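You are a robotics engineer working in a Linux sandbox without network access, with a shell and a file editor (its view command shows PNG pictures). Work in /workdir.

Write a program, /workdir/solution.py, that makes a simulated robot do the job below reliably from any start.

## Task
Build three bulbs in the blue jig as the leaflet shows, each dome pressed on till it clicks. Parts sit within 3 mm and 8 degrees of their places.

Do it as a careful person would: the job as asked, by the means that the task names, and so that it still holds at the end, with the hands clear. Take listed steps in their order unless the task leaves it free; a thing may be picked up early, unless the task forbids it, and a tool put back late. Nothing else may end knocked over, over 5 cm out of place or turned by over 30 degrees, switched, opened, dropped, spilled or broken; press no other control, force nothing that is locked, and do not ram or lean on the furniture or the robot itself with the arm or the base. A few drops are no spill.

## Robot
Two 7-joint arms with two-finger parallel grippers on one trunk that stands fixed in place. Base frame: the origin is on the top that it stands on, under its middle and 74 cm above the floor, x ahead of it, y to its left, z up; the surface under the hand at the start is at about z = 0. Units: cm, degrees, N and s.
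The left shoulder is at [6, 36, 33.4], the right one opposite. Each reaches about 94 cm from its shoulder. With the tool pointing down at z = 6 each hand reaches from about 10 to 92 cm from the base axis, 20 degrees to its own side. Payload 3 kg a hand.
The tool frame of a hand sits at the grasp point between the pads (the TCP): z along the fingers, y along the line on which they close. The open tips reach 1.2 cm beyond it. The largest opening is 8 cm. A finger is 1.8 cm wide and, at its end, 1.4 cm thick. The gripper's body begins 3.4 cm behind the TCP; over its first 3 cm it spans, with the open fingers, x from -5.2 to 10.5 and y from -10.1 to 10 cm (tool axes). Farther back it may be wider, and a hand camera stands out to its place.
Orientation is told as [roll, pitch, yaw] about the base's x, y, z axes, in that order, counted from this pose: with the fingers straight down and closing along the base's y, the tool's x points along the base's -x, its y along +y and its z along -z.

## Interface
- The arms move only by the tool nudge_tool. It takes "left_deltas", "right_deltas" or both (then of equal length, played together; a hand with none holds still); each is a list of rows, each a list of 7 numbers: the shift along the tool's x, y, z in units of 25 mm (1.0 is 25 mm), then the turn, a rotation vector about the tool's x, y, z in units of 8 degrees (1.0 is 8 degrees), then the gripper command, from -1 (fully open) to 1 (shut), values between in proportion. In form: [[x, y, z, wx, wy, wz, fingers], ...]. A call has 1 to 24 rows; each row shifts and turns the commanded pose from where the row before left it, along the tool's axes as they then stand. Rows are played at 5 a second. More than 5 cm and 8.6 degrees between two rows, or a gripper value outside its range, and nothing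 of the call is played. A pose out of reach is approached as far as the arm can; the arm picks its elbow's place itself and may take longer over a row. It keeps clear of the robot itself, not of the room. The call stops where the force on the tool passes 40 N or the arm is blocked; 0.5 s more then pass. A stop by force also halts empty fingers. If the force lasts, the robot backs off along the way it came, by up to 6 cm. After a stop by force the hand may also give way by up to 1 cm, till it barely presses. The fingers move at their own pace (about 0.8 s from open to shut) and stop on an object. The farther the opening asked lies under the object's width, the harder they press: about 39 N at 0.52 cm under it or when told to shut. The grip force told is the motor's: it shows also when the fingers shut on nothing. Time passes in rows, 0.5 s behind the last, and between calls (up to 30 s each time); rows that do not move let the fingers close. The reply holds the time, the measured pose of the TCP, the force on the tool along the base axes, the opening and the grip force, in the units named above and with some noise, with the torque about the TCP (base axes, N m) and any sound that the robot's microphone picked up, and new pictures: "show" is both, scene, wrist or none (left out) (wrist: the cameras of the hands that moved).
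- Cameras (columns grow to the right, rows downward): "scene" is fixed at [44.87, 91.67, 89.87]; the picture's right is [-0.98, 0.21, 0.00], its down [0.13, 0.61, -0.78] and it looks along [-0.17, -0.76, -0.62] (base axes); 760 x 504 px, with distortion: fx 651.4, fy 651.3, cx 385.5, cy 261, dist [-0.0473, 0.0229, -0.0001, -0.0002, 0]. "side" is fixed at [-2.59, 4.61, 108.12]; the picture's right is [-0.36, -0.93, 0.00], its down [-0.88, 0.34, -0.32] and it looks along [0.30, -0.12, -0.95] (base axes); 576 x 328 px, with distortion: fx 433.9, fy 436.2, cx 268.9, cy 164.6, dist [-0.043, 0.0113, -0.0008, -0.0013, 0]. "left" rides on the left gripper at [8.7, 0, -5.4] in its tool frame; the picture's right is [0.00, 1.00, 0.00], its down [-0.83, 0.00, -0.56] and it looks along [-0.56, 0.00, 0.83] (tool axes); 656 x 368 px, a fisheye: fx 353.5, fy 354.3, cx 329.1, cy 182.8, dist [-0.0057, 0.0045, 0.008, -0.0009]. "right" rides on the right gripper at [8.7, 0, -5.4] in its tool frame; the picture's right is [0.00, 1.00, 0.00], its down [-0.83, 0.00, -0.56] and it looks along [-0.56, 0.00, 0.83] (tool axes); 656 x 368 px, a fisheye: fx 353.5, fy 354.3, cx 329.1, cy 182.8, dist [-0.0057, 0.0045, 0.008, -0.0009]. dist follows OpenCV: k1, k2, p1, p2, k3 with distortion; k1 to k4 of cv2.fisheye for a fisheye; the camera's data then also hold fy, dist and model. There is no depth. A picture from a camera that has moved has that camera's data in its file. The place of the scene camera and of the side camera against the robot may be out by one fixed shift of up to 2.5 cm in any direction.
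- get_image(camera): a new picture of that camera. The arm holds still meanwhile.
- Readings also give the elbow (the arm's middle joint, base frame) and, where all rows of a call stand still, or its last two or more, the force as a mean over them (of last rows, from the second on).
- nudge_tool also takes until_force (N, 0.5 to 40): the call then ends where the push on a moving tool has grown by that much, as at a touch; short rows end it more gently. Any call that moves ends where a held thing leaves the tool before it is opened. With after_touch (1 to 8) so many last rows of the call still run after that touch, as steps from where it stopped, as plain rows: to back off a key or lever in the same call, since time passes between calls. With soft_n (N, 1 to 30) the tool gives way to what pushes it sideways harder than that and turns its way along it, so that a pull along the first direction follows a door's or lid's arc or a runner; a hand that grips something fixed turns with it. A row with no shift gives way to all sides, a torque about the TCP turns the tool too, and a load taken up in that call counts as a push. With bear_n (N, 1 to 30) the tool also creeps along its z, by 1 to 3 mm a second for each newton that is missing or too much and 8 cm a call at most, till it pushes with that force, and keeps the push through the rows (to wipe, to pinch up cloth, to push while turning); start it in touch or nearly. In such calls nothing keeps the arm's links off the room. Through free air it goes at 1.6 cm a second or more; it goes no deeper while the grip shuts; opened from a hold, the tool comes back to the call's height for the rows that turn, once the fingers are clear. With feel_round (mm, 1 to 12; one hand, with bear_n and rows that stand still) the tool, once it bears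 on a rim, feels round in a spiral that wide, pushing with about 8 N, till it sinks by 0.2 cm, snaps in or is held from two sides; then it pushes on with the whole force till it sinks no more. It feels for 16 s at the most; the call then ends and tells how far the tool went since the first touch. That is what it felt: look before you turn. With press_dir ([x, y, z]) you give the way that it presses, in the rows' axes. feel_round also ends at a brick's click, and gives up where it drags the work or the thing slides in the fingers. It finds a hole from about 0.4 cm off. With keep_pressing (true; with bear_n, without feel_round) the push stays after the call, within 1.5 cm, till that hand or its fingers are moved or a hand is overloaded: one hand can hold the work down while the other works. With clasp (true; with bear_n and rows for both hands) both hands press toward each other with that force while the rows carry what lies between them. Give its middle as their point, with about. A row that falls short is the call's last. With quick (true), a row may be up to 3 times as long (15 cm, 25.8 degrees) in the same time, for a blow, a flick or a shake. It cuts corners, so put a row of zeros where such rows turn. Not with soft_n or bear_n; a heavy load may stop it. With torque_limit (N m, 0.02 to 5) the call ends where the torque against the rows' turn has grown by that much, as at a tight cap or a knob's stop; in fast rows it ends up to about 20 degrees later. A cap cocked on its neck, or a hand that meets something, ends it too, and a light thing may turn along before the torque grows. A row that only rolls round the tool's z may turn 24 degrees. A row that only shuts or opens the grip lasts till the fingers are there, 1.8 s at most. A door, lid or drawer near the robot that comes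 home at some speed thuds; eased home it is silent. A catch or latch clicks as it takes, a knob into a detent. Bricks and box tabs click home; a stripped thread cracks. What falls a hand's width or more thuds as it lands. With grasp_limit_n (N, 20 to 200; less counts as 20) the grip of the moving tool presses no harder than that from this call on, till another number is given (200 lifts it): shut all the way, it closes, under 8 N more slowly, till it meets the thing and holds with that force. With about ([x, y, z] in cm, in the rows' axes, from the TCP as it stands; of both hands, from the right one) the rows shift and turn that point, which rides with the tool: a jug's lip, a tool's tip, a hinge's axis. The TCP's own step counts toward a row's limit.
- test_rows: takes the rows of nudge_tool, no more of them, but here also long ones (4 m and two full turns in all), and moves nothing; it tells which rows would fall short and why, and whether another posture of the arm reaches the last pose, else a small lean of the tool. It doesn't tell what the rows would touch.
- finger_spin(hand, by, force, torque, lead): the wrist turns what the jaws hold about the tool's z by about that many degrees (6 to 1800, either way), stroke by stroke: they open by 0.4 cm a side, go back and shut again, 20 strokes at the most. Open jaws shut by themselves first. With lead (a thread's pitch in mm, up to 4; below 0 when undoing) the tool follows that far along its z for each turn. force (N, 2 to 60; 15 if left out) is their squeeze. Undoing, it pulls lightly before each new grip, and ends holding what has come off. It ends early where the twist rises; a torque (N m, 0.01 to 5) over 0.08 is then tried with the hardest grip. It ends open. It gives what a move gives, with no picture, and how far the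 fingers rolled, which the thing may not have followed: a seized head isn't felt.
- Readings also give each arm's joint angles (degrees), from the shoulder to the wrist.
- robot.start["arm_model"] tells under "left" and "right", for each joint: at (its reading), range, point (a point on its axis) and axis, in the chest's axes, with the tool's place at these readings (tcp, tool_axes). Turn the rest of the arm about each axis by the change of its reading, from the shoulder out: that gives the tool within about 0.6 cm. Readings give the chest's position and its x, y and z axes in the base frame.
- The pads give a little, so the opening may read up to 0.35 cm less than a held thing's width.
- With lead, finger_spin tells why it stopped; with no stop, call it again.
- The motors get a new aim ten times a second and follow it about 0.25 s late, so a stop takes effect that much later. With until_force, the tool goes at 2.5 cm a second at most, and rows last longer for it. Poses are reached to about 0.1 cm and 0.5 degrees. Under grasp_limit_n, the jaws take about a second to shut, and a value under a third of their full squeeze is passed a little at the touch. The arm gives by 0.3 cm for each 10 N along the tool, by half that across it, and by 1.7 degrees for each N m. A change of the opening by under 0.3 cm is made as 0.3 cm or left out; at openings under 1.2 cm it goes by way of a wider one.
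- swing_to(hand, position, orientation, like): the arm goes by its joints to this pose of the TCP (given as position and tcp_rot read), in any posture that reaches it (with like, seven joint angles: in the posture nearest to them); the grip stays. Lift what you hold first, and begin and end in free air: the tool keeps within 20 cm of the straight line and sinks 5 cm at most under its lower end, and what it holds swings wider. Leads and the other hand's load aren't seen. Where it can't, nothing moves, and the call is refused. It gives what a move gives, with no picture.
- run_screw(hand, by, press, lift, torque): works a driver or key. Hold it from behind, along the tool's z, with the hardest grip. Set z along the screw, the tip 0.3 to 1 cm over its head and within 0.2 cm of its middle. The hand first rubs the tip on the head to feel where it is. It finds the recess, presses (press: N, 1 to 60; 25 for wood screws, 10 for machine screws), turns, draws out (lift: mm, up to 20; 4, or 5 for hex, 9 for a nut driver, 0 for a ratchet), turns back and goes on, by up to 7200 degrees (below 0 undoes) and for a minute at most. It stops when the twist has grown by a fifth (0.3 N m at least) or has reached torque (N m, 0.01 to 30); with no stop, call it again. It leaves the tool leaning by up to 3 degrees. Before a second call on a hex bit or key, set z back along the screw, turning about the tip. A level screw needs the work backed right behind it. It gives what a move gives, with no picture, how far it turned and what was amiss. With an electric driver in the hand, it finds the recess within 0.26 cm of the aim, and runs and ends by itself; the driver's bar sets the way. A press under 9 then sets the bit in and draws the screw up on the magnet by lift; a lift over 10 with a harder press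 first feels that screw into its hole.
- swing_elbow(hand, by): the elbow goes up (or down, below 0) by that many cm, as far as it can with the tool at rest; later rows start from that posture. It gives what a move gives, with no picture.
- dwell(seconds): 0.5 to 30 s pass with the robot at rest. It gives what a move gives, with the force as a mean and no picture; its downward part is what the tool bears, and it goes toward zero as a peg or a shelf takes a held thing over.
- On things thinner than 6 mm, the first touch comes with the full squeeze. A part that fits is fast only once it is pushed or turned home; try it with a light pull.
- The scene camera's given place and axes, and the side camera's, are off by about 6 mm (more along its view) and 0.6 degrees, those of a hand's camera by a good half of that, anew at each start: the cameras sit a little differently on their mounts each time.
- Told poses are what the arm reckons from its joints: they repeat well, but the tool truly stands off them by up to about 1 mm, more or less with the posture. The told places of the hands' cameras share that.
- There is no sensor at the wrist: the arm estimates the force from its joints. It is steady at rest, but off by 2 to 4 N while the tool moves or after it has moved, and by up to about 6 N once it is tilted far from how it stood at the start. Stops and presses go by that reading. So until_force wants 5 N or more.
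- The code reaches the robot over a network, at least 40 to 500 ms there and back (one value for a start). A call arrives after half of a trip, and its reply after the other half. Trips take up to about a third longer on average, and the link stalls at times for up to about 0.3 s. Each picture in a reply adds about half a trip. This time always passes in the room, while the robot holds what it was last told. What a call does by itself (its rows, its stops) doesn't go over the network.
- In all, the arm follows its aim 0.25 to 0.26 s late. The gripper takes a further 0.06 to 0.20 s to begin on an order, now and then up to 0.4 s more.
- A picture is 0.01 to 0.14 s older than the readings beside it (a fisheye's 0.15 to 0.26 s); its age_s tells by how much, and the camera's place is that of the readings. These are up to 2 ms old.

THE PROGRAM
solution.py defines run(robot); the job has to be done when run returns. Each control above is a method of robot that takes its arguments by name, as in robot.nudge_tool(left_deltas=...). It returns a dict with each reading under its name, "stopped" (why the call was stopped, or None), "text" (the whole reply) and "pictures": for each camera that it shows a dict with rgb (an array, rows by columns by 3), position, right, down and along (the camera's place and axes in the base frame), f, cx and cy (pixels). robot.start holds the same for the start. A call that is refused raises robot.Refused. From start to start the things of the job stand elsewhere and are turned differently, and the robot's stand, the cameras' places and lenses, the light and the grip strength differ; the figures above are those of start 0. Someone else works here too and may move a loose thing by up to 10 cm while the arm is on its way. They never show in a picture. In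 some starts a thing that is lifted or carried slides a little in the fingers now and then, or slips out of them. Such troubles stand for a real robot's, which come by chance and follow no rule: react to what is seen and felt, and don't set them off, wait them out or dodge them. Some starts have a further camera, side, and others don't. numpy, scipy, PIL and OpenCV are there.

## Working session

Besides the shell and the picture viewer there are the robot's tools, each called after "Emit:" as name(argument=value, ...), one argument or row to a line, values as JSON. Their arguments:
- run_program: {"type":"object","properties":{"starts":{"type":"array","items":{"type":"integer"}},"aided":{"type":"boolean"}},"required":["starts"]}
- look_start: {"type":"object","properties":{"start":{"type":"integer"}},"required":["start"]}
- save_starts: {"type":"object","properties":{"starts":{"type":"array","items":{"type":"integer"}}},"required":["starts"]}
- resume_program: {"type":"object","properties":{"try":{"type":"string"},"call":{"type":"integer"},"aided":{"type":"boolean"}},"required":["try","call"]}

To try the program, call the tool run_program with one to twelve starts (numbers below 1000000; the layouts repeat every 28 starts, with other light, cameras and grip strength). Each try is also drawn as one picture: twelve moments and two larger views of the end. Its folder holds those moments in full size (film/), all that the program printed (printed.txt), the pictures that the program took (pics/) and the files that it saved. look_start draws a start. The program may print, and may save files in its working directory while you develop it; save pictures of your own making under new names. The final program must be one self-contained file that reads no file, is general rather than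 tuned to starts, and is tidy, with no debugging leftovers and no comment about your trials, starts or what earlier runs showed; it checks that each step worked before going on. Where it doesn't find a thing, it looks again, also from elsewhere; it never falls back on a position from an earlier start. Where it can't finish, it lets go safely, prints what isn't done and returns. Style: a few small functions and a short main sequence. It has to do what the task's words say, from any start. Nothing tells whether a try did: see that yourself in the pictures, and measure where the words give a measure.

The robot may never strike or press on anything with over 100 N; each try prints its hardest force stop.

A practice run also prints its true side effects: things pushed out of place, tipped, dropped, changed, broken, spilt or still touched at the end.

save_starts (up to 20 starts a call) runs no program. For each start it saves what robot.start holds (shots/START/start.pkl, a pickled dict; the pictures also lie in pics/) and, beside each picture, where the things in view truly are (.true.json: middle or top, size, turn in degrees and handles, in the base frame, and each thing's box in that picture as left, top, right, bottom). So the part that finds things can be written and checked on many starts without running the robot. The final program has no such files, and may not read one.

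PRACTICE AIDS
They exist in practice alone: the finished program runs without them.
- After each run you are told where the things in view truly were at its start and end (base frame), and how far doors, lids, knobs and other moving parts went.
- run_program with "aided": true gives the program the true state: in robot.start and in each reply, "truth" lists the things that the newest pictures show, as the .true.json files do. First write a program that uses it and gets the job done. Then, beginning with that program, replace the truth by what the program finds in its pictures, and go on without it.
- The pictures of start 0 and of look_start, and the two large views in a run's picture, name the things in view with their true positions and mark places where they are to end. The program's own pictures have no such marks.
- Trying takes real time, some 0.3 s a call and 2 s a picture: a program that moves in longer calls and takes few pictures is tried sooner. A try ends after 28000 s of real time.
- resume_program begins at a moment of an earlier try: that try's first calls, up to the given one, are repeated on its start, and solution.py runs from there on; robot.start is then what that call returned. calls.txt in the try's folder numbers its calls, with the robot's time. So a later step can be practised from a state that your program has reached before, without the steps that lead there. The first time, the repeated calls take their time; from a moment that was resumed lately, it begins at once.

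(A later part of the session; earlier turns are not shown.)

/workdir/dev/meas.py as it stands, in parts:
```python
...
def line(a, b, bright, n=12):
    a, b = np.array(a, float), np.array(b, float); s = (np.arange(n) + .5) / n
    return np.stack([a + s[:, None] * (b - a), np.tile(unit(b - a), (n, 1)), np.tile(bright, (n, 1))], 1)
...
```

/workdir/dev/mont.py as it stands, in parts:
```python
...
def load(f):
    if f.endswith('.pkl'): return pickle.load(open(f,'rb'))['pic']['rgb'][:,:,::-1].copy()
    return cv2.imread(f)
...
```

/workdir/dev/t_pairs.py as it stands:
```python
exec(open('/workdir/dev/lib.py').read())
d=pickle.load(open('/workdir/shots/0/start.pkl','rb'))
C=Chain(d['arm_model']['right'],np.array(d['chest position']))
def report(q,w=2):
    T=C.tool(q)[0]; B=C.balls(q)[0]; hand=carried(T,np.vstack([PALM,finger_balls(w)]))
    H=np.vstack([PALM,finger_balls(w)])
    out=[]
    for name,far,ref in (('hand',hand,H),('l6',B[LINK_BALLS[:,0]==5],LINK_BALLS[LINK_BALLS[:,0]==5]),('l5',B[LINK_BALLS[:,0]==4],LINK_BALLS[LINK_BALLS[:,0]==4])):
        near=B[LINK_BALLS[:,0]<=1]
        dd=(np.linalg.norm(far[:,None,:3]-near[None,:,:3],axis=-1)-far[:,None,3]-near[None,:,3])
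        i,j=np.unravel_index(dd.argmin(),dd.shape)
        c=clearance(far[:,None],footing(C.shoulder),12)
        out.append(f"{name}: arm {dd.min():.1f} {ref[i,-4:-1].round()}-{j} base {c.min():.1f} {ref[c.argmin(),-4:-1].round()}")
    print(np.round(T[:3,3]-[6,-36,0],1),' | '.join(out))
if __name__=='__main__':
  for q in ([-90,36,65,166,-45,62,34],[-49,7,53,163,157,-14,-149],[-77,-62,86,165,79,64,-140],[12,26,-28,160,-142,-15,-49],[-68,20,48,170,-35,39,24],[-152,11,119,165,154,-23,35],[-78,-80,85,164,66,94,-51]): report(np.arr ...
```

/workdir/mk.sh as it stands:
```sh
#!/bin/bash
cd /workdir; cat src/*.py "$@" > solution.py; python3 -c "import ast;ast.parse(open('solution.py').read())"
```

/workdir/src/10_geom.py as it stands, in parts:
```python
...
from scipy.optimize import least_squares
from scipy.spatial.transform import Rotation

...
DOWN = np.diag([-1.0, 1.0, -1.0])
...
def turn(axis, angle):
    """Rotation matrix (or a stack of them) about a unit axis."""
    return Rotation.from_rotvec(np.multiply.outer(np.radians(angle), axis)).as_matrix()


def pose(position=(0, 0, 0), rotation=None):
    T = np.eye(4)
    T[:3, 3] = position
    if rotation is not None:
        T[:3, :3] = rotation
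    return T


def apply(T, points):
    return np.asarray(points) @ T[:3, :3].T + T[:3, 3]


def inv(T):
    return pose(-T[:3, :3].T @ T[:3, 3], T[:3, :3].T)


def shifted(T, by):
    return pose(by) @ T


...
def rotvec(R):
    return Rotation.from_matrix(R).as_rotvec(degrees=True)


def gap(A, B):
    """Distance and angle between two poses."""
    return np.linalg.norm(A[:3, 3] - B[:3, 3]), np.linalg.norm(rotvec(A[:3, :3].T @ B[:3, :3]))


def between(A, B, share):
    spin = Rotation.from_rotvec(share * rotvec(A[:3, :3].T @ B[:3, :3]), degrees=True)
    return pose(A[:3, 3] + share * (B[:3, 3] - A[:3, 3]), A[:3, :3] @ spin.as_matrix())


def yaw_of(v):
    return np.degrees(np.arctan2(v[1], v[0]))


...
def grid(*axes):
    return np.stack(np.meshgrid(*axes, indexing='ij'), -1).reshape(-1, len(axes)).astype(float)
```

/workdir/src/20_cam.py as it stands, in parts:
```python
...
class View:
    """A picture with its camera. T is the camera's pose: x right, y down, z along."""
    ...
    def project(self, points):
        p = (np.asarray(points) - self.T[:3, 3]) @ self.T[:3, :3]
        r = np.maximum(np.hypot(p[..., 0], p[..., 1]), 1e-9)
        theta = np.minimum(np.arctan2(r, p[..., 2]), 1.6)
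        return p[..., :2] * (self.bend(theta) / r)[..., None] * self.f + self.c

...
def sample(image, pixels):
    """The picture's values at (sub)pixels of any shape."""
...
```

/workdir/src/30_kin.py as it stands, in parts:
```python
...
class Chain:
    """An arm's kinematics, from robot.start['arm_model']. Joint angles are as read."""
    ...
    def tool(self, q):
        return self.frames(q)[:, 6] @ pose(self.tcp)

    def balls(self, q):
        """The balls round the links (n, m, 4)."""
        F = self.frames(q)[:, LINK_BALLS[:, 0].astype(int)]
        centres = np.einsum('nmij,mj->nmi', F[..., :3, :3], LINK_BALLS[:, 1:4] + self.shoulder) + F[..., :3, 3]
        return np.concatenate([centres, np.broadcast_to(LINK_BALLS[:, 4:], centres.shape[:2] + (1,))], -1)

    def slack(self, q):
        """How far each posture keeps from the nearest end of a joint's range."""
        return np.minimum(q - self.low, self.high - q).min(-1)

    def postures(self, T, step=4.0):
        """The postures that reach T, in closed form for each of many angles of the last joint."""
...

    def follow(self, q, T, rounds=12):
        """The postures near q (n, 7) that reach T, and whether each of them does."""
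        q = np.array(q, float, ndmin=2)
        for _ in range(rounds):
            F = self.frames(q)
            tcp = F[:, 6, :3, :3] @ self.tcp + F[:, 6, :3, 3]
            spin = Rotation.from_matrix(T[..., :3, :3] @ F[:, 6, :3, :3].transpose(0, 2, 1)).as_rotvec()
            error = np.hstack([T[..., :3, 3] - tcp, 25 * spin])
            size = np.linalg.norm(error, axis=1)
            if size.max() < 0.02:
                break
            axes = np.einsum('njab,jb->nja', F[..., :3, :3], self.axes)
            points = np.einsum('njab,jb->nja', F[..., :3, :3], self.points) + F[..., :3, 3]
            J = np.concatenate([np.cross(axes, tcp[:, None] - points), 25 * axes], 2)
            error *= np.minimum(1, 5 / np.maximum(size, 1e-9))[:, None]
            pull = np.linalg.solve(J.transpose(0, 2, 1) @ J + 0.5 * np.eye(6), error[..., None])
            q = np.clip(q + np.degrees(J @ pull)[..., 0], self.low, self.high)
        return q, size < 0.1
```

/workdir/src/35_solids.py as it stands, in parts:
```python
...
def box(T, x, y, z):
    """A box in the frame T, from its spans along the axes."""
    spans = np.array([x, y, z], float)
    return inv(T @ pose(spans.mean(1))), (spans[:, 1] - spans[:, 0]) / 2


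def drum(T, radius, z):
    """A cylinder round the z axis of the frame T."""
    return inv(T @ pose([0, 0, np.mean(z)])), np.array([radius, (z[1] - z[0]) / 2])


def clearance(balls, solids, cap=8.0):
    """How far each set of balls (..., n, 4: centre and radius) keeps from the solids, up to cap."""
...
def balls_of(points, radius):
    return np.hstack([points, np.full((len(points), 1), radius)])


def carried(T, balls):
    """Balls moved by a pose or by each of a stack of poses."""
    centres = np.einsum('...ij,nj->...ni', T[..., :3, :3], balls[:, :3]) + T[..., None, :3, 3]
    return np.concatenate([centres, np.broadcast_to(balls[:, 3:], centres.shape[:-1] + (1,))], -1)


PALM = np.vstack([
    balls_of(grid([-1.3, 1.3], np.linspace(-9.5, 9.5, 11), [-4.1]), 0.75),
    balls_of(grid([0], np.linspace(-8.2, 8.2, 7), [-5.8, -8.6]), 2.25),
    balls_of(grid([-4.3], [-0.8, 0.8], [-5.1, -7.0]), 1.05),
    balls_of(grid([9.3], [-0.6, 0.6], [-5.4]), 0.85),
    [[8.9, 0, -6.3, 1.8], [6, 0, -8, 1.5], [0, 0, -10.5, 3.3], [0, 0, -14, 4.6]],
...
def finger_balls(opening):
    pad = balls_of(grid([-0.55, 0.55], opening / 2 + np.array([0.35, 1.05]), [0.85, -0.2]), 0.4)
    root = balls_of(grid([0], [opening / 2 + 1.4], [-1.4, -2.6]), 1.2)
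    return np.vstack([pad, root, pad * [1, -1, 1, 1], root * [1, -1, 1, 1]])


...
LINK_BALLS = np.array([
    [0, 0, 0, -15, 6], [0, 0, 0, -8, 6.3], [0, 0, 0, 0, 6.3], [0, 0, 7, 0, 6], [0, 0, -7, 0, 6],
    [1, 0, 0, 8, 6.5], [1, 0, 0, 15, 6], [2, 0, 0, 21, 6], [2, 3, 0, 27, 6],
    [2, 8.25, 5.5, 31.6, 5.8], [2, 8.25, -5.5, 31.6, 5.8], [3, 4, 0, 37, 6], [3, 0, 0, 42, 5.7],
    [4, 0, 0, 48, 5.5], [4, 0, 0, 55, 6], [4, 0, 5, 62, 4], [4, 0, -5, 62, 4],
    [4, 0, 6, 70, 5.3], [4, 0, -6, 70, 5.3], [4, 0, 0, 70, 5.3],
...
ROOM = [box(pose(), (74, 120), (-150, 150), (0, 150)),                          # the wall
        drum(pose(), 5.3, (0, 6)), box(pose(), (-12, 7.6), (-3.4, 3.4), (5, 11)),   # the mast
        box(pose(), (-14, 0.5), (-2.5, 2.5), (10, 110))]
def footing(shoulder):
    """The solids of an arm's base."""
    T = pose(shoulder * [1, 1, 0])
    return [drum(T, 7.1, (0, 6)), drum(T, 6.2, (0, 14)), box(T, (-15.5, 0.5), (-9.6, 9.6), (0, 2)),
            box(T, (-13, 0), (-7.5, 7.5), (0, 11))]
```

```bash
cd /workdir; cat > dev/t_pairs2.py <<'E'
__name__='x'
exec(open('/workdir/dev/t_pairs.py').read())
CL=Chain(d['arm_model']['left'],np.array(d['chest position']))
for l in open(sys.argv[1]):
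    if not l.startswith('P '): print(l.strip()); continue
    h=l.split()[1]; p,yaw,t,pos,q,qr,st=json.loads(l.split(None,2)[2]); q=np.array(q)
    print(h,np.round(p,1),yaw,t,'short %.1f'%np.linalg.norm(np.array(p)-pos),'r %.1f'%np.hypot(pos[0]-6,pos[1]+36),'slack %.0f'%C.slack(q),st,np.round(q))
    if h=='right': report(q,2.4)
    else:
        T=CL.tool(q)[0]; H=np.vstack([PALM,finger_balls(2.4)]); hand=carried(T,H); c=clearance(hand[:,None],footing(C.shoulder),12)
        allb=np.vstack([hand,CL.balls(q)[0]]); near=C.balls(np.array(qr))[0]
        dd=(np.linalg.norm(allb[:,None,:3]-near[None,:,:3],axis=-1)-allb[:,None,3]-near[None,:,3])
        print('   ',pos,'base %.1f'%c.min(),H[c.argmin()],'other %.1f'%dd.min(),'mast %.1f'%clearance(allb,ROOM))
E
python3 dev/t_pairs2.py runs/009_start0/printed.txt
```

```text
right [ 15.5 -36.5   1.9] 0 45 short 5.4 r 13.3 slack 4 None [  92.  -24. -109.  170.  -35.   57.   25.]
[13.3 -0.5  5.7] hand: arm 3.8 [ 9.  0. -6.]-0 base 3.9 [ 9.  1. -5.] | l6: arm 13.3 [-9.  0. 73.]-4 base 12.0 [-9.  0. 68.] | l5: arm 2.9 [ 0.  5. 62.]-4 base 12.0 [ 0.  0. 48.]
right [ 15.5 -36.5   2.4] 0 55 short 2.8 r 11.8 slack 15 None [  80.  -71. -117.  159.  -63.   96.   50.]
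[11.7 -0.5  4. ] hand: arm 4.5 [ 9.  0. -6.]-0 base 3.3 [1. 2. 1.] | l6: arm 15.8 [-9.  0. 73.]-0 base 12.0 [-9.  0. 68.] | l5: arm 6.9 [ 0.  5. 62.]-4 base 12.0 [ 0.  0. 48.]
right [ 15.5 -36.5   3.6] 0 65 short 2.5 r 11.8 slack 20 None [  87.  -71. -120.  154.  -55.  100.   50.]
[11.7 -0.5  4.6] hand: arm 6.2 [ 9.  1. -5.]-0 base 3.3 [1. 2. 1.] | l6: arm 17.7 [-9.  0. 73.]-0 base 12.0 [-9.  0. 68.] | l5: arm 10.3 [ 0.  5. 62.]-4 base 12.0 [ 0.  0. 48.]
right [ 15.5 -36.5   2.2] 30 50 short 5.1 r 12.9 slack 12 None [  93.  -81. -110.  162.  -71.  111.   47.]
[12.8  1.5  5.5] hand: arm 4.4 [ 9.  1. -5.]-0 base 3.7 [1. 2. 1.] | l6: arm 14.6 [-9.  0. 73.]-4 base 12.0 [-9.  0. 68.] | l5: arm 5.2 [ 0.  5. 62.]-4 base 12.0 [ 0.  0. 48.]
right [ 15.5 -36.5   3.6] -30 55 short 3.4 r 12.1 slack 13 None [  54.  -78. -115.  161.  -61.   97.   60.]
[11.9 -1.9  5.6] hand: arm 4.4 [ 9. -1. -5.]-0 base 3.0 [ 1. -2.  1.] | l6: arm 15.5 [-9.  0. 73.]-0 base 12.0 [-9.  0. 68.] | l5: arm 6.1 [ 0.  5. 62.]-4 base 12.0 [ 0.  0. 48.]
refused [  41.   28.  -48.  154. -155.  -33.  -32.] it found no way there; nothing moved
refused [  65.  -93.  -99.  165.  -67.  115. -123.] it found no way there; nothing moved
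refused [ 111.  -31. -125.  155.  155.  -33.   42.] it found no way there; nothing moved
right [ 15.5 -36.5   6. ] 180 -45 short 3.6 r 12.1 slack 1 None [  70.  -28.  -89.  173.  -36.   65. -154.]
[12.  -0.5  8.6] hand: arm 5.9 [-4. -1. -5.]-0 base 4.2 [-1. -2.  1.] | l6: arm 11.0 [-9.  0. 73.]-4 base 12.0 [-9.  0. 68.] | l5: arm 1.4 [ 0.  5. 62.]-4 base 12.0 [ 0.  0. 48.]
right [ 15.5 -36.5   6. ] 0 50 short 4.5 r 13.0 slack 11 None [  70.  -82. -105.  163.  -62.  108.   55.]
[13.  -0.4  8.9] hand: arm 4.3 [ 9.  1. -5.]-0 base 5.2 [1. 2. 1.] | l6: arm 13.1 [-9.  0. 73.]-4 base 12.0 [-9.  0. 68.] | l5: arm 4.7 [ 0.  5. 62.]-4 base 12.0 [ 0.  0. 48.]
right [ 10.2 -45.1   2.1] -65 50 short 2.3 r 11.7 slack 12 None [   9.  -79. -116.  162.  -71.  101.   54.]
[  5.  -10.7   3.6] hand: arm 3.8 [ 9.  0. -6.]-0 base 2.3 [ 1. -2.  1.] | l6: arm 14.8 [-9.  0. 73.]-0 base 12.0 [-9.  0. 68.] | l5: arm 5.4 [ 0.  5. 62.]-4 base 12.0 [ 0.  0. 48.]
right [ 10.2 -45.1   2.1] -45 50 short 2.9 r 12.1 slack 12 None [  23.  -78. -114.  162.  -72.  105.   49.]
[  5.8 -10.6   4. ] hand: arm 4.0 [ 9.  0. -6.]-0 base 3.2 [ 9.  1. -5.] | l6: arm 14.8 [-9.  0. 73.]-0 base 12.0 [-9.  0. 68.] | l5: arm 5.3 [ 0.  5. 62.]-4 base 12.0 [ 0.  0. 48.]
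right [  6.  -46.    2.1] -75 50 short 2.6 r 11.9 slack 12 None [  -5.  -76. -115.  162.  -71.  102.   49.]
[  0.6 -12.    3.7] hand: arm 3.9 [ 9.  0. -6.]-0 base 1.9 [1. 2. 1.] | l6: arm 14.8 [-9.  0. 73.]-0 base 12.0 [-9.  0. 68.] | l5: arm 5.4 [ 0.  5. 62.]-4 base 12.0 [ 0.  0. 48.]
refused [ 26.  58.  56. 142.  -0. -30. 114.] it found no way there; nothing moved
noik [1.5, -25.5, 2.1] 80 50
left [  1.5 -25.5   1.8] 240 -30 short 6.6 r 13.7 slack 45 None [ 100.   29.   -3.  122.   91.   12. -110.]
    [3.15, -22.6, 7.53] base 3.5 [-0.55  2.25  0.85  0.4 ] other 5.9 mast -5.3
refused [ 91.  26.   5. 139.   7. -15.  -8.] it found no way there; nothing moved
refused [  90.   28.  -11.  119.   77.   32. -116.] it found no way there; nothing moved
refused [118.  36. -38. 112.  54.  40. -86.] it found no way there; nothing moved
```

```bash
cd /workdir
python3 - <<'E'
import pickle,numpy as np
for s in range(28):
    d=pickle.load(open(f'/workdir/shots/{s}/start.pkl','rb'))
    print(s,d['left_position'],d['left_tcp_rot'],d['right_position'],d['right_tcp_rot'],np.round(d['left_joint angles']).astype(int).tolist(),np.round(d['right_joint angles']).astype(int).tolist())
print(d.keys(), d['pictures']['left'].keys())
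E
```

```text
0 [59.27, 11.8, 32.11] [0.0, 0.0, 0.0] [58.08, -27.8, 32.75] [0.0, 0.0, 0.0] [20, 7, 4, 112, -1, 62, 25] [5, -3, 4, 123, 0, 60, 9]
1 [55.07, 10.01, 28.5] [0.0, 0.0, 0.1] [47.9, -28.97, 27.17] [0.0, 0.0, 0.0] [22, 4, 6, 121, 0, 55, 28] [5, -17, 4, 146, 2, 50, 8]
2 [34.36, 53.26, 31.85] [0.0, 0.0, 0.1] [69.45, -35.98, 24.12] [0.0, 0.0, 0.1] [-30, -39, -2, 157, -1, 62, -30] [-1, 20, 1, 105, 0, 55, 0]
3 [54.52, 39.27, 28.17] [0.0, 0.0, 0.0] [50.94, -15.28, 33.96] [0.0, 0.1, 0.0] [-2, -7, -2, 135, 0, 52, -4] [19, -9, 5, 128, 1, 61, 24]
4 [58.8, 5.79, 25.23] [0.0, 0.0, 0.0] [53.28, -41.98, 29.76] [0.0, 0.0, 0.0] [25, 15, 5, 111, -2, 54, 31] [-8, -10, 0, 135, 0, 55, -7]
5 [45.9, 15.74, 33.95] [0.0, 0.0, 0.0] [60.12, -35.43, 34.45] [0.0, -0.1, 0.1] [57, -20, -28, 136, -11, 62, 36] [0, -2, 0, 119, 0, 63, 1]
6 [54.84, -11.11, 30.85] [-0.1, 0.0, 0.0] [6.89, -77.97, 31.85] [0.0, 0.0, 0.0] [40, 24, 5, 89, -2, 67, 45] [-82, -21, -7, 143, -3, 58, -86]
7 [58.15, 34.97, 31.47] [0.1, 0.0, -0.1] [65.45, -15.46, 33.62] [0.0, 0.0, 0.0] [-1, -3, 2, 125, 0, 58, 1] [15, 14, 4, 100, -1, 66, 20]
8 [61.12, -4.41, 33.92] [0.0, 0.0, 0.0] [6.89, -77.99, 24.05] [0.0, 0.0, -0.1] [36, 24, 1, 84, 0, 72, 36] [-84, -14, -5, 149, -2, 45, -87]
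9 [60.38, 15.57, 30.91] [0.0, 0.0, -0.1] [47.84, -31.56, 35.12] [0.0, 0.0, 0.0] [16, 7, 5, 113, -1, 60, 21] [1, -23, 5, 140, 2, 63, 4]
10 [56.71, 17.23, 29.27] [0.0, -0.1, 0.0] [50.97, -26.59, 35.01] [0.0, 0.0, 0.1] [16, 1, 4, 123, 0, 56, 20] [5, -16, 6, 133, 2, 63, 10]
11 [48.09, -6.52, 25.07] [0.0, 0.0, 0.0] [6.9, -77.97, 27.85] [0.0, 0.0, 0.0] [41, 14, 5, 114, -1, 53, 46] [-89, -18, 0, 147, 0, 52, -89]
12 [55.74, 5.71, 27.9] [0.0, -0.1, 0.0] [50.24, -48.38, 25.89] [0.0, 0.0, 0.0] [25, 9, 6, 115, -1, 56, 32] [-16, -9, 1, 141, 0, 48, -16]
13 [65.54, -1.94, 25.43] [0.0, -0.1, -0.1] [40.02, -54.12, 30.86] [0.0, 0.0, 0.0] [33, 32, 0, 84, 0, 64, 32] [-29, -27, 0, 150, 0, 58, -28]
14 [48.71, 44.83, 35.62] [0.1, 0.0, 0.0] [60.71, 4.82, 30.78] [0.0, 0.0, 0.0] [-13, -20, 1, 137, 0, 64, -12] [33, 25, 5, 88, -2, 68, 38]
15 [51.73, -1.43, 25.5] [-0.1, 0.0, 0.1] [39.72, -45.57, 30.65] [0.0, 0.0, 0.1] [36, 12, 4, 115, -1, 53, 40] [-18, -34, 2, 155, 1, 59, -17]
16 [60.89, -9.89, 28.14] [0.0, 0.0, 0.1] [42.81, -44.75, 26.22] [0.0, 0.0, 0.0] [37, 33, 4, 79, -2, 68, 41] [-16, -24, 3, 155, 2, 50, -15]
17 [55.64, 22.17, 26.96] [0.0, 0.0, 0.0] [58.09, -33.9, 28.05] [0.0, 0.0, -0.1] [11, -1, 4, 130, 0, 52, 16] [2, -1, 0, 128, 0, 53, 2]
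18 [57.64, -10.92, 33.05] [0.0, 0.0, 0.0] [6.96, -77.97, 29.11] [0.0, 0.0, 0.1] [40, 28, 2, 80, -1, 72, 43] [-87, -19, -2, 146, -1, 54, -88]
19 [57.15, -4.86, 32.24] [0.0, 0.0, 0.1] [45.82, -51.35, 31.78] [-0.2, 0.0, 0.3] [35, 19, 4, 94, -2, 67, 40] [-22, -20, 1, 142, 0, 58, -21]
20 [53.78, -1.4, 27.72] [0.0, 0.0, 0.2] [37.15, -38.74, 25.96] [0.0, 0.0, 0.0] [35, 13, 4, 110, -1, 57, 39] [-8, -38, 3, 166, 2, 53, -7]
21 [45.53, 49.44, 29.89] [0.0, 0.0, 0.1] [55.78, 8.59, 29.23] [0.0, 0.1, -0.1] [-19, -20, 0, 145, 0, 55, -19] [39, 23, 4, 93, -2, 64, 43]
22 [59.56, 13.04, 35.12] [0.0, 0.0, 0.0] [58.1, -33.84, 34.68] [0.0, 0.0, 0.0] [17, 5, 6, 109, -1, 66, 24] [2, -5, 0, 122, 0, 63, 2]
23 [54.32, 30.36, 33.06] [0.0, 0.0, 0.0] [60.52, -22.48, 33.06] [0.0, 0.0, 0.0] [5, -10, 2, 130, 0, 60, 6] [9, 2, 5, 116, 0, 62, 14]
24 [60.93, 33.15, 33.61] [0.0, 0.1, 0.0] [64.59, -18.48, 33.58] [-0.1, 0.0, -0.1] [4, 0, 0, 118, 0, 62, 3] [11, 11, 6, 104, -1, 65, 18]
25 [53.53, 28.68, 35.06] [0.0, 0.0, -0.1] [59.77, -28.54, 33.13] [0.0, 0.0, 0.1] [5, -12, 3, 130, 1, 63, 8] [5, -1, 3, 120, 0, 61, 8]
26 [47.91, 47.08, 27.66] [0.1, 0.2, -0.1] [63.07, -5.48, 28.09] [0.0, 0.1, -0.1] [-16, -16, 2, 144, 0, 51, -15] [24, 20, 5, 100, -2, 61, 30]
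27 [58.36, 22.14, 25.0] [0.0, 0.0, 0.1] [48.23, -33.86, 26.4] [0.0, 0.0, 0.1] [10, 5, 5, 126, 0, 50, 15] [2, -16, 1, 147, 0, 49, 2]
dict_keys(['stopped', 'text', 'clock', 'left_position', 'left_tcp_rot', 'left_ft_force', 'left_torque', 'left_width', 'left_finger_force', 'left_joint angles', 'left_elbow', 'right_position', 'right_tcp_rot', 'right_ft_force', 'right_torque', 'right_width', 'right_finger_force', 'right_joint angles', 'right_elbow', 'chest position', 'chest axes', 'pictures', 'arm_model']) dict_keys(['position', 'right', 'down', 'along', 'f', 'cx', 'cy', 'fy', 'dist', 'model', 'age_s', 'rgb'])
```

```bash
cd /workdir; python3 - <<'E'
s=open('src/10_geom.py').read()
s=s.replace("from scipy.spatial.transform","from scipy.sparse.csgraph import dijkstra\nfrom scipy.spatial.transform")
s=s.replace('''def yaw_of(v):''','''def pointing(yaw, lean=0.0):
    """The tool's axes with its camera behind it as seen along yaw, the fingers leaning toward the camera."""
    return turn(Z, yaw) @ DOWN @ turn(Y, lean)


def yaw_of(v):''')
open('src/10_geom.py','w').write(s)
s=open('src/30_kin.py').read()
s=s.replace('''    def follow(self, q, T, rounds=12):
        """The postures near q (n, 7) that reach T, and whether each of them does."""''','''    def follow(self, q, T, lever=25.0, slack=1.0):
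        """The postures near q (n, 7) that come nearest to T, and whether each of them gets there."""''')
s=s.replace("for _ in range(rounds):","for _ in range(15):").replace("25 * spin","lever * spin").replace("25 * axes","lever * axes")
s=s.replace("self.low, self.high)\n        return q, size","self.low + slack, self.high - slack)\n        return q, size")
open('src/30_kin.py','w').write(s)
s=open('src/35_solids.py').read()
i=s.index('TABLE = ')
s=s[:i]+'''def apart(balls, others):
    """The least gap between each set of balls (n, a, 4) and the others (n or 1, b, 4)."""
    offsets = balls[:, :, None, :3] - others[:, None, :, :3]
    return (np.sqrt((offsets ** 2).sum(-1)) - balls[:, :, None, 3] - others[:, None, :, 3]).min((1, 2))


def level(height):
    return box(pose(), (-30, 120), (-200, 200), (-20, height))


ROOM = [box(pose(), (74, 120), (-200, 200), (0, 150)),                      # the wall
        drum(pose(), 5.3, (0, 6)),                                          # the mast's foot,
        box(pose(), (-12, 7.6), (-3.4, 3.4), (5, 11)),                      # head
        box(pose([0, 0, 10], turn(Y, -10)), (-7, 1), (-2.5, 2.5), (0, 110))]   # and column
E
cat > /dev/null <<'E'
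E
python3 - <<'E'
s=open('/workdir/src/35_solids.py').read()
i=s.index('TABLE = ')
s=s[:i]+'''def apart(balls, others):
    """The least gap between each set of balls (n, a, 4) and the others (n or 1, b, 4)."""
    offsets = balls[:, :, None, :3] - others[:, None, :, :3]
    return (np.sqrt((offsets ** 2).sum(-1)) - balls[:, :, None, 3] - others[:, None, :, 3]).min((1, 2))


def level(height):
    return box(pose(), (-30, 120), (-200, 200), (-20, height))


WALL = box(pose(), (74, 120), (-200, 200), (0, 150))
MAST = [drum(pose(), 5.3, (0, 6)), box(pose(), (-12, 7.6), (-3.4, 3.4), (5, 11)),
        box(pose([0, 0, 10], turn(Y, -10)), (-7, 1), (-2.5, 2.5), (0, 110))]
'''
open('/workdir/src/35_solids.py','w').write(s)
E
cat > src/40_arm.py <<'E'
# ---------------------------------------------------------------- moving an arm

LOOSE_HEIGHT = 7.4      # no loose part stands higher
TRAVEL_MARGIN = 1.5


class Stuck(Exception):
    """A step can't be done as it was planned."""


class Arm:
    def __init__(self, robot, reading, name):
        self.robot, self.reading, self.name = robot, reading, name
        self.chain = Chain(reading['arm_model'][name], self.told('chest position'))
        self.base = self.chain.shoulder * [1, 1, 0]
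        self.side = np.sign(self.base[1])
        self.camera = inv(self.tool) @ View(reading['pictures'][name]).told
        self.mount = np.eye(4)              # how the camera really sits against its told place
        self.opening = 8.0
        self.load = np.zeros((0, 4))        # balls round what the hand holds, in the tool frame
        self.other = None

    def told(self, key):
        return np.array(self.reading[key], float)

    @property
    def tool(self):
        angles = self.told(self.name + '_tcp_rot')
        return pose(self.told(self.name + '_position'), Rotation.from_euler('xyz', angles, True).as_matrix() @ DOWN)

    @property
    def joints(self):
        return self.told(self.name + '_joint angles')

    @property
    def width(self):
        return float(self.reading[self.name + '_width'])

    def call(self, control, **arguments):
        try:
            reply = getattr(self.robot, control)(**arguments)
        except self.robot.Refused as refusal:
            raise Stuck(f'{control} was refused: {refusal}') from None
        self.reading.update(reply)
        return reply

    def nudge(self, steps, **options):
        grip = float(np.clip(1 - self.opening / 4, -1, 1))
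        rows = [[float(v) for v in np.r_[step[:3] / 2.5, step[3:] / 8]] + [grip] for step in steps]
        return self.call('nudge_tool', **{self.name + '_deltas': rows}, **options)

    def move(self, T, stride=3.0, **options):
        """Goes to T in a straight line."""
        start = self.tool
        distance, angle = gap(start, T)
        n = int(np.clip(np.ceil(max(distance / stride, angle / 6)), 1, 24))
        way = [between(start, T, i / n) for i in range(n + 1)]
        steps = [inv(a) @ b for a, b in zip(way, way[1:])]
        return self.nudge([np.r_[step[:3, 3], rotvec(step[:3, :3])] for step in steps], **options)

    def grip(self, opening, force=20):
        self.opening = opening
        self.nudge([np.zeros(6)], grasp_limit_n=force)

    def look(self):
        self.call('dwell', seconds=0.5)
        picture = self.call('get_image', camera=self.name)['pictures'][self.name]
        view = View(picture, tool=self.tool, opening=self.width)
        view.T = view.told @ self.mount
        return view

    def hand_balls(self, opening=None, load=None):
        return np.vstack([PALM, finger_balls(self.width if opening is None else opening),
                          self.load if load is None else load])

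    def all_balls(self):
        return np.vstack([self.chain.balls(self.joints)[0], carried(self.tool, self.hand_balls())])

    def leeway(self, q, hand, solids):
        """The room that each posture has to spare against the robot, and with its links against the solids."""
        links = self.chain.balls(q)
        fore = np.concatenate([links[:, LINK_BALLS[:, 0] >= 4], carried(self.chain.tool(q), hand[:-len(self.load) or None])], 1)
        bases = [drum(pose(arm.base), 10.3, (-5, 19)) for arm in (self, self.other)]
        other = self.other.all_balls()[None]
        moving = np.concatenate([links[:, 5:], fore[:, fore[0, :, 3] > 1]], 1)
        return np.min([clearance(links[:, 7:], solids) - 2, clearance(fore, bases),
                       apart(fore, links[:, LINK_BALLS[:, 0] <= 1]) - 3,
                       apart(moving, other[:, other[0, :, 3] > 1]) - 4.5], 0)

    def posture(self, poses, hand, solids, near=None):
        """The easiest posture at the first of the poses from which the tool can pass through all, and its cost."""
        q = self.chain.postures(poses[-1], 6)
        slack, leeway = np.full(len(q), 99.0), np.full(len(q), 99.0)
        for T in poses[::-1]:
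            if not len(q):
                break
            q, there = self.chain.follow(q, T)
            slack = np.minimum(slack, self.chain.slack(q))
            leeway = np.minimum(leeway, self.leeway(q, hand, solids))
            good = there & (slack > 2.5) & (leeway > 0)
            q, slack, leeway = q[good], slack[good], leeway[good]
        if not len(q):
            return None, np.inf
        cost = (np.maximum(14 - slack, 0) / 4 + np.maximum(2 - leeway, 0) + np.abs(q[:, [2, 4]]).sum(1) / 150
                + np.abs(q - (self.joints if near is None else near)).max(1) / 200)
        return q[cost.argmin()], cost.min()

    def swing_room(self, a, b, solids, ends):
        """The room to spare on a swing from a to b. Away from the ends it also passes above all loose parts."""
        q = np.linspace(a, b, int(np.abs(b - a).max() / 1.5) + 3)
        tools = self.chain.tool(q)
        way, hand = tools[:, :3, 3], self.hand_balls()
        balls = carried(tools, hand)
        chord = np.linspace(way[0], way[-1], 30)
        if (np.linalg.norm(way[:, None] - chord, axis=2).min(1).max() > 16
                or way[:, 2].min() < min(way[0, 2], way[-1, 2]) - 3.5):
            return np.full(len(q), -np.inf)
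        away = np.linalg.norm(way[:, None, :2] - ends[:, :2], axis=2).min(1) > 7
        above = (balls[..., 2] - balls[..., 3]).min(1) - LOOSE_HEIGHT * away
        return np.minimum(np.minimum(clearance(balls, solids), above) - TRAVEL_MARGIN, self.leeway(q, hand, solids))

    def route(self, goal, solids):
        """Postures that lead to the goal by clear swings."""
        ends = np.array([self.joints, goal])
        tools = self.chain.tool(ends)
        raised = [self.chain.follow(ends, pose(h * Z) @ tools, lever, 6)[0]
                  for h, lever in ((4, 25), (9, 25), (9, 2), (17, 10), (30, 5))]
        hubs = [[q1, -25, 0, 125, 0, 80, q7] for q1 in range(-90, 91, 45) for q7 in (-100, 20)]
        middles = ends.mean(0) + grid([0], [-25, 0], [0], [-25, -50], [0], [0, 30], [0])
        nodes = np.clip(np.vstack([ends, *raised, hubs, middles]), self.chain.low + 2, self.chain.high - 2)
        nodes[:2] = ends
        places = self.chain.tool(nodes)[:, :3, 3]
        cost = 1 + np.abs(nodes[:, None] - nodes).max(2) / 90 + np.linalg.norm(places[:, None] - places, axis=2) / 25
        clear = set()
        while True:
            before = dijkstra(cost, indices=1, return_predecessors=True)[1]
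            if before[0] < 0:
                raise Stuck('there is no clear way')
            path = [0]
            while path[-1] != 1:
                path.append(before[path[-1]])
            for i, j in zip(path, path[1:]):
                if (i, j) not in clear:
                    room = self.swing_room(nodes[i], nodes[j], solids, places[:2])
                    if not room.min() > min(0, room[0] if i == 0 else 0, room[-1] if j == 1 else 0) - 0.1:
                        cost[i, j] = cost[j, i] = 0
                        break
                    clear.add((i, j))
            else:
                return nodes[path[1:]]

    def travel(self, q, solids, T=None):
        """Swings to the posture q, which has the tool at T."""
        way = self.route(q, solids)
        tools = self.chain.tool(way)
        tools[-1] = tools[-1] if T is None else T
        for posture, tool in zip(way, tools):
            angles = Rotation.from_matrix(tool[:3, :3] @ DOWN).as_euler('xyz', True)
            reply = self.call('swing_to', hand=self.name, position=tool[:3, 3].tolist(),
                              orientation=angles.tolist(), like=posture.tolist())
            if reply['stopped'] or gap(self.tool, tool)[0] > 1:
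                raise Stuck(f"the {self.name} arm was stopped on its way: {reply['stopped']}")

    def park(self, solids):
        """Folds the arm away, high and to its own side."""
        q = np.array([-55, -35, 0, 135, 0, 80, 0.0])
        if np.abs(self.joints - q).max() > 10:
            self.travel(q, solids)

    def view_poses(self, point, distance, tilts):
        """Tool poses whose camera looks at the point, each with how unhandy it is."""
        outward = yaw_of(point - self.base)
        level_lean = np.degrees(np.arcsin(-self.camera[0, 2]))
        for swivel, tilt, bearing in grid([0, -30, 30, -60, 60, -90, 90, 180], tilts, range(0, 360, 60)):
            if tilt or not bearing:
                R = turn(turn(Z, outward + bearing) @ Y, tilt) @ pointing(outward + swivel, level_lean)
                yield abs(swivel) / 90 + tilt / 15, pose(point - R @ apply(self.camera, distance * Z), R)

    def sees(self, q, T, point):
        """Whether neither arm stands in the line of sight."""
        sight = balls_of(np.linspace(apply(T, self.camera[:3, 3]), point, 12)[1:], 1.0)[None]
        others = np.vstack([self.chain.balls(q)[0, :13], self.other.all_balls()])
        bases = [drum(pose(arm.base), 6.5, (0, 15)) for arm in (self, self.other)]
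        return min(apart(sight, others[None])[0], clearance(sight, bases + MAST)[0]) > 0
E
cat > dev/e10.py <<'E'
import pickle, time
def survey_pose(arms, point, dist, solids):
    best=None
    for arm in arms:
        hand=arm.hand_balls()
        n=0
        for c,T in sorted(arm.view_poses(point,dist,[0,15,30]),key=lambda a:a[0]):
            if best is not None and c>best[0]: break
            if clearance(carried(T,hand),solids)<TRAVEL_MARGIN+.5: continue
            q,cost=arm.posture([T],hand,solids)
            if q is not None and arm.sees(q,T,point) and (best is None or c+cost<best[0]): best=(c+cost,arm,q,T)
    return best
def run(robot):
    np.set_printoptions(precision=1, suppress=True, linewidth=200)
    reading=dict(robot.start)
    L,R=Arm(robot,reading,'left'),Arm(robot,reading,'right'); L.other,R.other=R,L
    solids=[WALL,*MAST,level(13),box(pose(),(43,80),(-200,200),(0,27.5))]
    for a in (L,R):
        a.move(shifted(a.tool,max(36-a.tool[2,3],0)*Z))
    for a in (L,R): a.park(solids)
    print(L.tool[:3,3],R.tool[:3,3])
    shots=[]
    def shoot(point,dist):
        t=time.time(); order=[R,L] if point[1]<5 else [L,R]
        b=survey_pose(order[:1],np.array(point,float),dist,solids)
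        if b is None: print('none',point); return
        c,a,q,T=b; a.other.park(solids); t1=time.time(); n=len(a.route(q,solids)); t2=time.time(); a.travel(q,solids,T)
        pic=a.call('get_image',camera=a.name)
        print(point,a.name,'%.1f'%c,q,T[:3,3],n,'%.1f %.1f'%(t1-t,t2-t1),reading['clock'])
        shots.append(dict(pic=pic['pictures'][a.name],p=a.tool[:3,3],R=a.tool[:3,:3],arm=a.name,w=a.width,truth=pic.get('truth'),q=a.joints,qo=a.other.joints)); return shots[-1]
    s=shoot([30,-20,0],55)
    rgb=s['pic']['rgb'].astype(float); v=View(s['pic'])
    P=grid(np.arange(26,36,.5),np.arange(-80,40,.5),[1.2]); c=sample(v.rgb,v.project(P)); blue=(c[:,2]-c[:,0])/(c.sum(1)+30)
    prof=ndimage.uniform_filter(blue.reshape(20,-1),(10,48)); jy=float(P[prof.argmax(),1]); print('jig y',jy)
    pts=[(x,jy+dy,0) for dy in (-36,0,36) for x in (18,40)]
    for p in pts: shoot(list(p),42)
    pickle.dump(shots,open('shots.pkl','wb'))
E
./mk.sh dev/e10.py
```

```text
  File "<stdin>", line 19
    s=s[:i]+'''def apart(balls, others):
            ^
SyntaxError: unterminated triple-quoted string literal (detected at line 32)
```

Emit:
run_program(
  starts=[28,34,39],
  aided=true,
)

```text
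start 28: the program crashed; ended at 3 s after 2 calls; force stops 0; side effects: none; picture: runs/010_start28/film.png
truly, at the start (base frame, cm): bulb body middle [48.7, 8.7, 3.4], turned -147.0 degrees; bulb driver middle [7.5, 7.7, 1.5], turned -10.0 degrees; diode plate middle [20.5, -26.7, 0.7], turned -174.0 degrees; bulb body middle [22.2, 26.7, 4.0], turned 54.0 degrees; bulb driver middle [29.5, 19.6, 2.1], turned 80.0 degrees; diode plate middle [19.6, -49.1, 0.7], turned -68.0 degrees; bulb body middle [19.4, -9.3, 3.4], turned -141.0 degrees; bulb driver middle [25.8, 13.8, 2.1], turned 21.0 degrees; diode plate middle [15.1, -62.6, 0.7], turned 139.0 degrees; opal dome middle [33.4, -32.1, 2.1], turned -107.0 degrees; opal dome middle [42.2, -12.7, 2.1], turned -163.0 degrees; opal dome middle [34.9, -53.4, 2.1], turned -72.0 degrees; leaflet middle [59.6, -18.6, 13.3], turned -92.0 degrees
truly, at the end (base frame, cm): bulb body middle [48.7, 8.7, 3.4], turned -147.0 degrees; bulb driver middle [7.5, 7.7, 1.5], turned -10.0 degrees; diode plate middle [20.5, -26.7, 0.7], turned -174.0 degrees; bulb body middle [22.2, 26.7, 4.0], turned 54.0 degrees; bulb driver middle [29.5, 19.6, 2.1], turned 80.0 degrees; diode plate middle [19.6, -49.1, 0.7], turned -68.0 degrees; bulb body middle [19.4, -9.3, 3.4], turned -141.0 degrees; bulb driver middle [25.8, 13.8, 2.1], turned 21.0 degrees; diode plate middle [15.1, -62.6, 0.7], turned 139.0 degrees; opal dome middle [33.4, -32.1, 2.1], turned -107.0 degrees; opal dome middle [42.2, -12.7, 2.1], turned -163.0 degrees; opal dome middle [34.9, -53.4, 2.1], turned -72.0 degrees; leaflet middle [59.6, -18.6, 13.3], turned -92.0 degrees
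Traceback (most recent call last):
  File "solution.py", line 512, in run
    for a in (L,R): a.park(solids)
                    ~~~~~~^^^^^^^^
  File "solution.py", line 476, in park
    self.travel(q, solids)
    ~~~~~~~~~~~^^^^^^^^^^^
  File "solution.py", line 462, in travel
    way = self.route(q, solids)
  File "solution.py", line 434, in route
    raised = [self.chain.follow(ends, pose(h * Z) @ tools, lever, 6)[0]
              ~~~~~~~~~~~~~~~~~^^^^^^^^^^^^^^^^^^^^^^^^^^^^^^^^^^^^^
TypeError: Chain.follow() takes from 3 to 4 positional arguments but 5 were given

start 34: the program crashed; ended at 2 s after 2 calls; force stops 0; side effects: none; picture: runs/010_start34/film.png
truly, at the start (base frame, cm): bulb body middle [34.7, -24.6, 4.0], turned -144.0 degrees; bulb driver middle [21.9, -15.8, 2.1], turned 125.0 degrees; diode plate middle [17.1, -82.9, 0.7], turned -119.0 degrees; bulb body middle [12.7, -22.3, 3.4], turned 27.0 degrees; bulb driver middle [35.3, -46.5, 1.5], turned 53.0 degrees; diode plate middle [28.2, -76.5, 0.7], turned -6.0 degrees; bulb body middle [42.5, -41.5, 3.4], turned 72.0 degrees; bulb driver middle [34.8, -35.3, 1.5], turned 122.0 degrees; diode plate middle [35.6, -61.5, 0.7], turned -163.0 degrees; opal dome middle [17.7, -67.1, 2.1], turned -142.0 degrees; opal dome middle [45.7, -82.4, 2.1], turned 3.0 degrees; opal dome middle [33.5, -90.7, 2.1], turned 75.0 degrees; leaflet middle [61.1, -30.9, 13.3], turned -92.0 degrees
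truly, at the end (base frame, cm): bulb body middle [34.7, -24.6, 4.0], turned -144.0 degrees; bulb driver middle [21.9, -15.8, 2.1], turned 125.0 degrees; diode plate middle [17.1, -82.9, 0.7], turned -119.0 degrees; bulb body middle [12.7, -22.3, 3.4], turned 27.0 degrees; bulb driver middle [35.3, -46.5, 1.5], turned 53.0 degrees; diode plate middle [28.2, -76.5, 0.7], turned -6.0 degrees; bulb body middle [42.5, -41.5, 3.4], turned 72.0 degrees; bulb driver middle [34.8, -35.3, 1.5], turned 122.0 degrees; diode plate middle [35.6, -61.5, 0.7], turned -163.0 degrees; opal dome middle [17.7, -67.1, 2.1], turned -142.0 degrees; opal dome middle [45.7, -82.4, 2.1], turned 3.0 degrees; opal dome middle [33.5, -90.7, 2.1], turned 75.0 degrees; leaflet middle [61.1, -30.9, 13.3], turned -92.0 degrees
Traceback (most recent call last):
  File "solution.py", line 512, in run
    for a in (L,R): a.park(solids)
                    ~~~~~~^^^^^^^^
  File "solution.py", line 476, in park
    self.travel(q, solids)
    ~~~~~~~~~~~^^^^^^^^^^^
  File "solution.py", line 462, in travel
    way = self.route(q, solids)
  File "solution.py", line 434, in route
    raised = [self.chain.follow(ends, pose(h * Z) @ tools, lever, 6)[0]
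              ~~~~~~~~~~~~~~~~~^^^^^^^^^^^^^^^^^^^^^^^^^^^^^^^^^^^^^
TypeError: Chain.follow() takes from 3 to 4 positional arguments but 5 were given

start 39: the program crashed; ended at 3 s after 2 calls; force stops 0; side effects: none; picture: runs/010_start39/film.png
truly, at the start (base frame, cm): bulb body middle [42.4, -28.9, 3.4], turned 176.0 degrees; bulb driver middle [38.3, -10.4, 0.5], turned 118.0 degrees; diode plate middle [8.6, -55.8, 0.7], turned 151.0 degrees; bulb body middle [28.4, -19.6, 4.0], turned -176.0 degrees; bulb driver middle [15.7, -44.1, 1.5], turned 50.0 degrees; diode plate middle [17.2, -52.2, 0.7], turned 16.0 degrees; bulb body middle [35.4, -58.2, 3.4], turned 27.0 degrees; bulb driver middle [16.9, -6.5, 1.5], turned 153.0 degrees; diode plate middle [37.7, -94.6, 0.7], turned -118.0 degrees; opal dome middle [42.2, -41.7, 2.1], turned -140.0 degrees; opal dome middle [18.2, -63.7, 2.1], turned -7.0 degrees; opal dome middle [7.9, -86.1, 2.1], turned 38.0 degrees; scrap tray middle [32.2, 6.0, 1.5], turned -90.0 degrees; leaflet middle [60.1, 33.0, 13.3], turned -90.0 degrees
truly, at the end (base frame, cm): bulb body middle [42.4, -28.9, 3.4], turned 176.0 degrees; bulb driver middle [38.3, -10.4, 0.5], turned 118.0 degrees; diode plate middle [8.6, -55.8, 0.7], turned 151.0 degrees; bulb body middle [28.4, -19.6, 4.0], turned -176.0 degrees; bulb driver middle [15.7, -44.1, 1.5], turned 50.0 degrees; diode plate middle [17.2, -52.2, 0.7], turned 16.0 degrees; bulb body middle [35.4, -58.2, 3.4], turned 27.0 degrees; bulb driver middle [16.9, -6.5, 1.5], turned 153.0 degrees; diode plate middle [37.7, -94.6, 0.7], turned -118.0 degrees; opal dome middle [42.2, -41.7, 2.1], turned -140.0 degrees; opal dome middle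 [18.2, -63.7, 2.1], turned -7.0 degrees; opal dome middle [7.9, -86.1, 2.1], turned 38.0 degrees; scrap tray middle [32.2, 6.0, 1.5], turned -90.0 degrees
Traceback (most recent call last):
  File "solution.py", line 512, in run
    for a in (L,R): a.park(solids)
                    ~~~~~~^^^^^^^^
  File "solution.py", line 476, in park
    self.travel(q, solids)
    ~~~~~~~~~~~^^^^^^^^^^^
  File "solution.py", line 462, in travel
    way = self.route(q, solids)
  File "solution.py", line 434, in route
    raised = [self.chain.follow(ends, pose(h * Z) @ tools, lever, 6)[0]
              ~~~~~~~~~~~~~~~~~^^^^^^^^^^^^^^^^^^^^^^^^^^^^^^^^^^^^^
TypeError: Chain.follow() takes from 3 to 4 positional arguments but 5 were given
```

```bash
cd /workdir; ls runs; cat runs/01[0-2]*/printed.txt
```

```text
003_start0
004_start0
005_start0
006_start0
007_start0
008_start0
009_start0
010_start28
010_start34
010_start39
Traceback (most recent call last):
  File "solution.py", line 512, in run
    for a in (L,R): a.park(solids)
                    ~~~~~~^^^^^^^^
  File "solution.py", line 476, in park
    self.travel(q, solids)
    ~~~~~~~~~~~^^^^^^^^^^^
  File "solution.py", line 462, in travel
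    way = self.route(q, solids)
  File "solution.py", line 434, in route
    raised = [self.chain.follow(ends, pose(h * Z) @ tools, lever, 6)[0]
              ~~~~~~~~~~~~~~~~~^^^^^^^^^^^^^^^^^^^^^^^^^^^^^^^^^^^^^
TypeError: Chain.follow() takes from 3 to 4 positional arguments but 5 were given
Traceback (most recent call last):
  File "solution.py", line 512, in run
    for a in (L,R): a.park(solids)
                    ~~~~~~^^^^^^^^
  File "solution.py", line 476, in park
    self.travel(q, solids)
    ~~~~~~~~~~~^^^^^^^^^^^
  File "solution.py", line 462, in travel
    way = self.route(q, solids)
  File "solution.py", line 434, in route
    raised = [self.chain.follow(ends, pose(h * Z) @ tools, lever, 6)[0]
              ~~~~~~~~~~~~~~~~~^^^^^^^^^^^^^^^^^^^^^^^^^^^^^^^^^^^^^
TypeError: Chain.follow() takes from 3 to 4 positional arguments but 5 were given
Traceback (most recent call last):
  File "solution.py", line 512, in run
    for a in (L,R): a.park(solids)
                    ~~~~~~^^^^^^^^
  File "solution.py", line 476, in park
    self.travel(q, solids)
    ~~~~~~~~~~~^^^^^^^^^^^
  File "solution.py", line 462, in travel
    way = self.route(q, solids)
  File "solution.py", line 434, in route
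    raised = [self.chain.follow(ends, pose(h * Z) @ tools, lever, 6)[0]
              ~~~~~~~~~~~~~~~~~^^^^^^^^^^^^^^^^^^^^^^^^^^^^^^^^^^^^^
TypeError: Chain.follow() takes from 3 to 4 positional arguments but 5 were given
```

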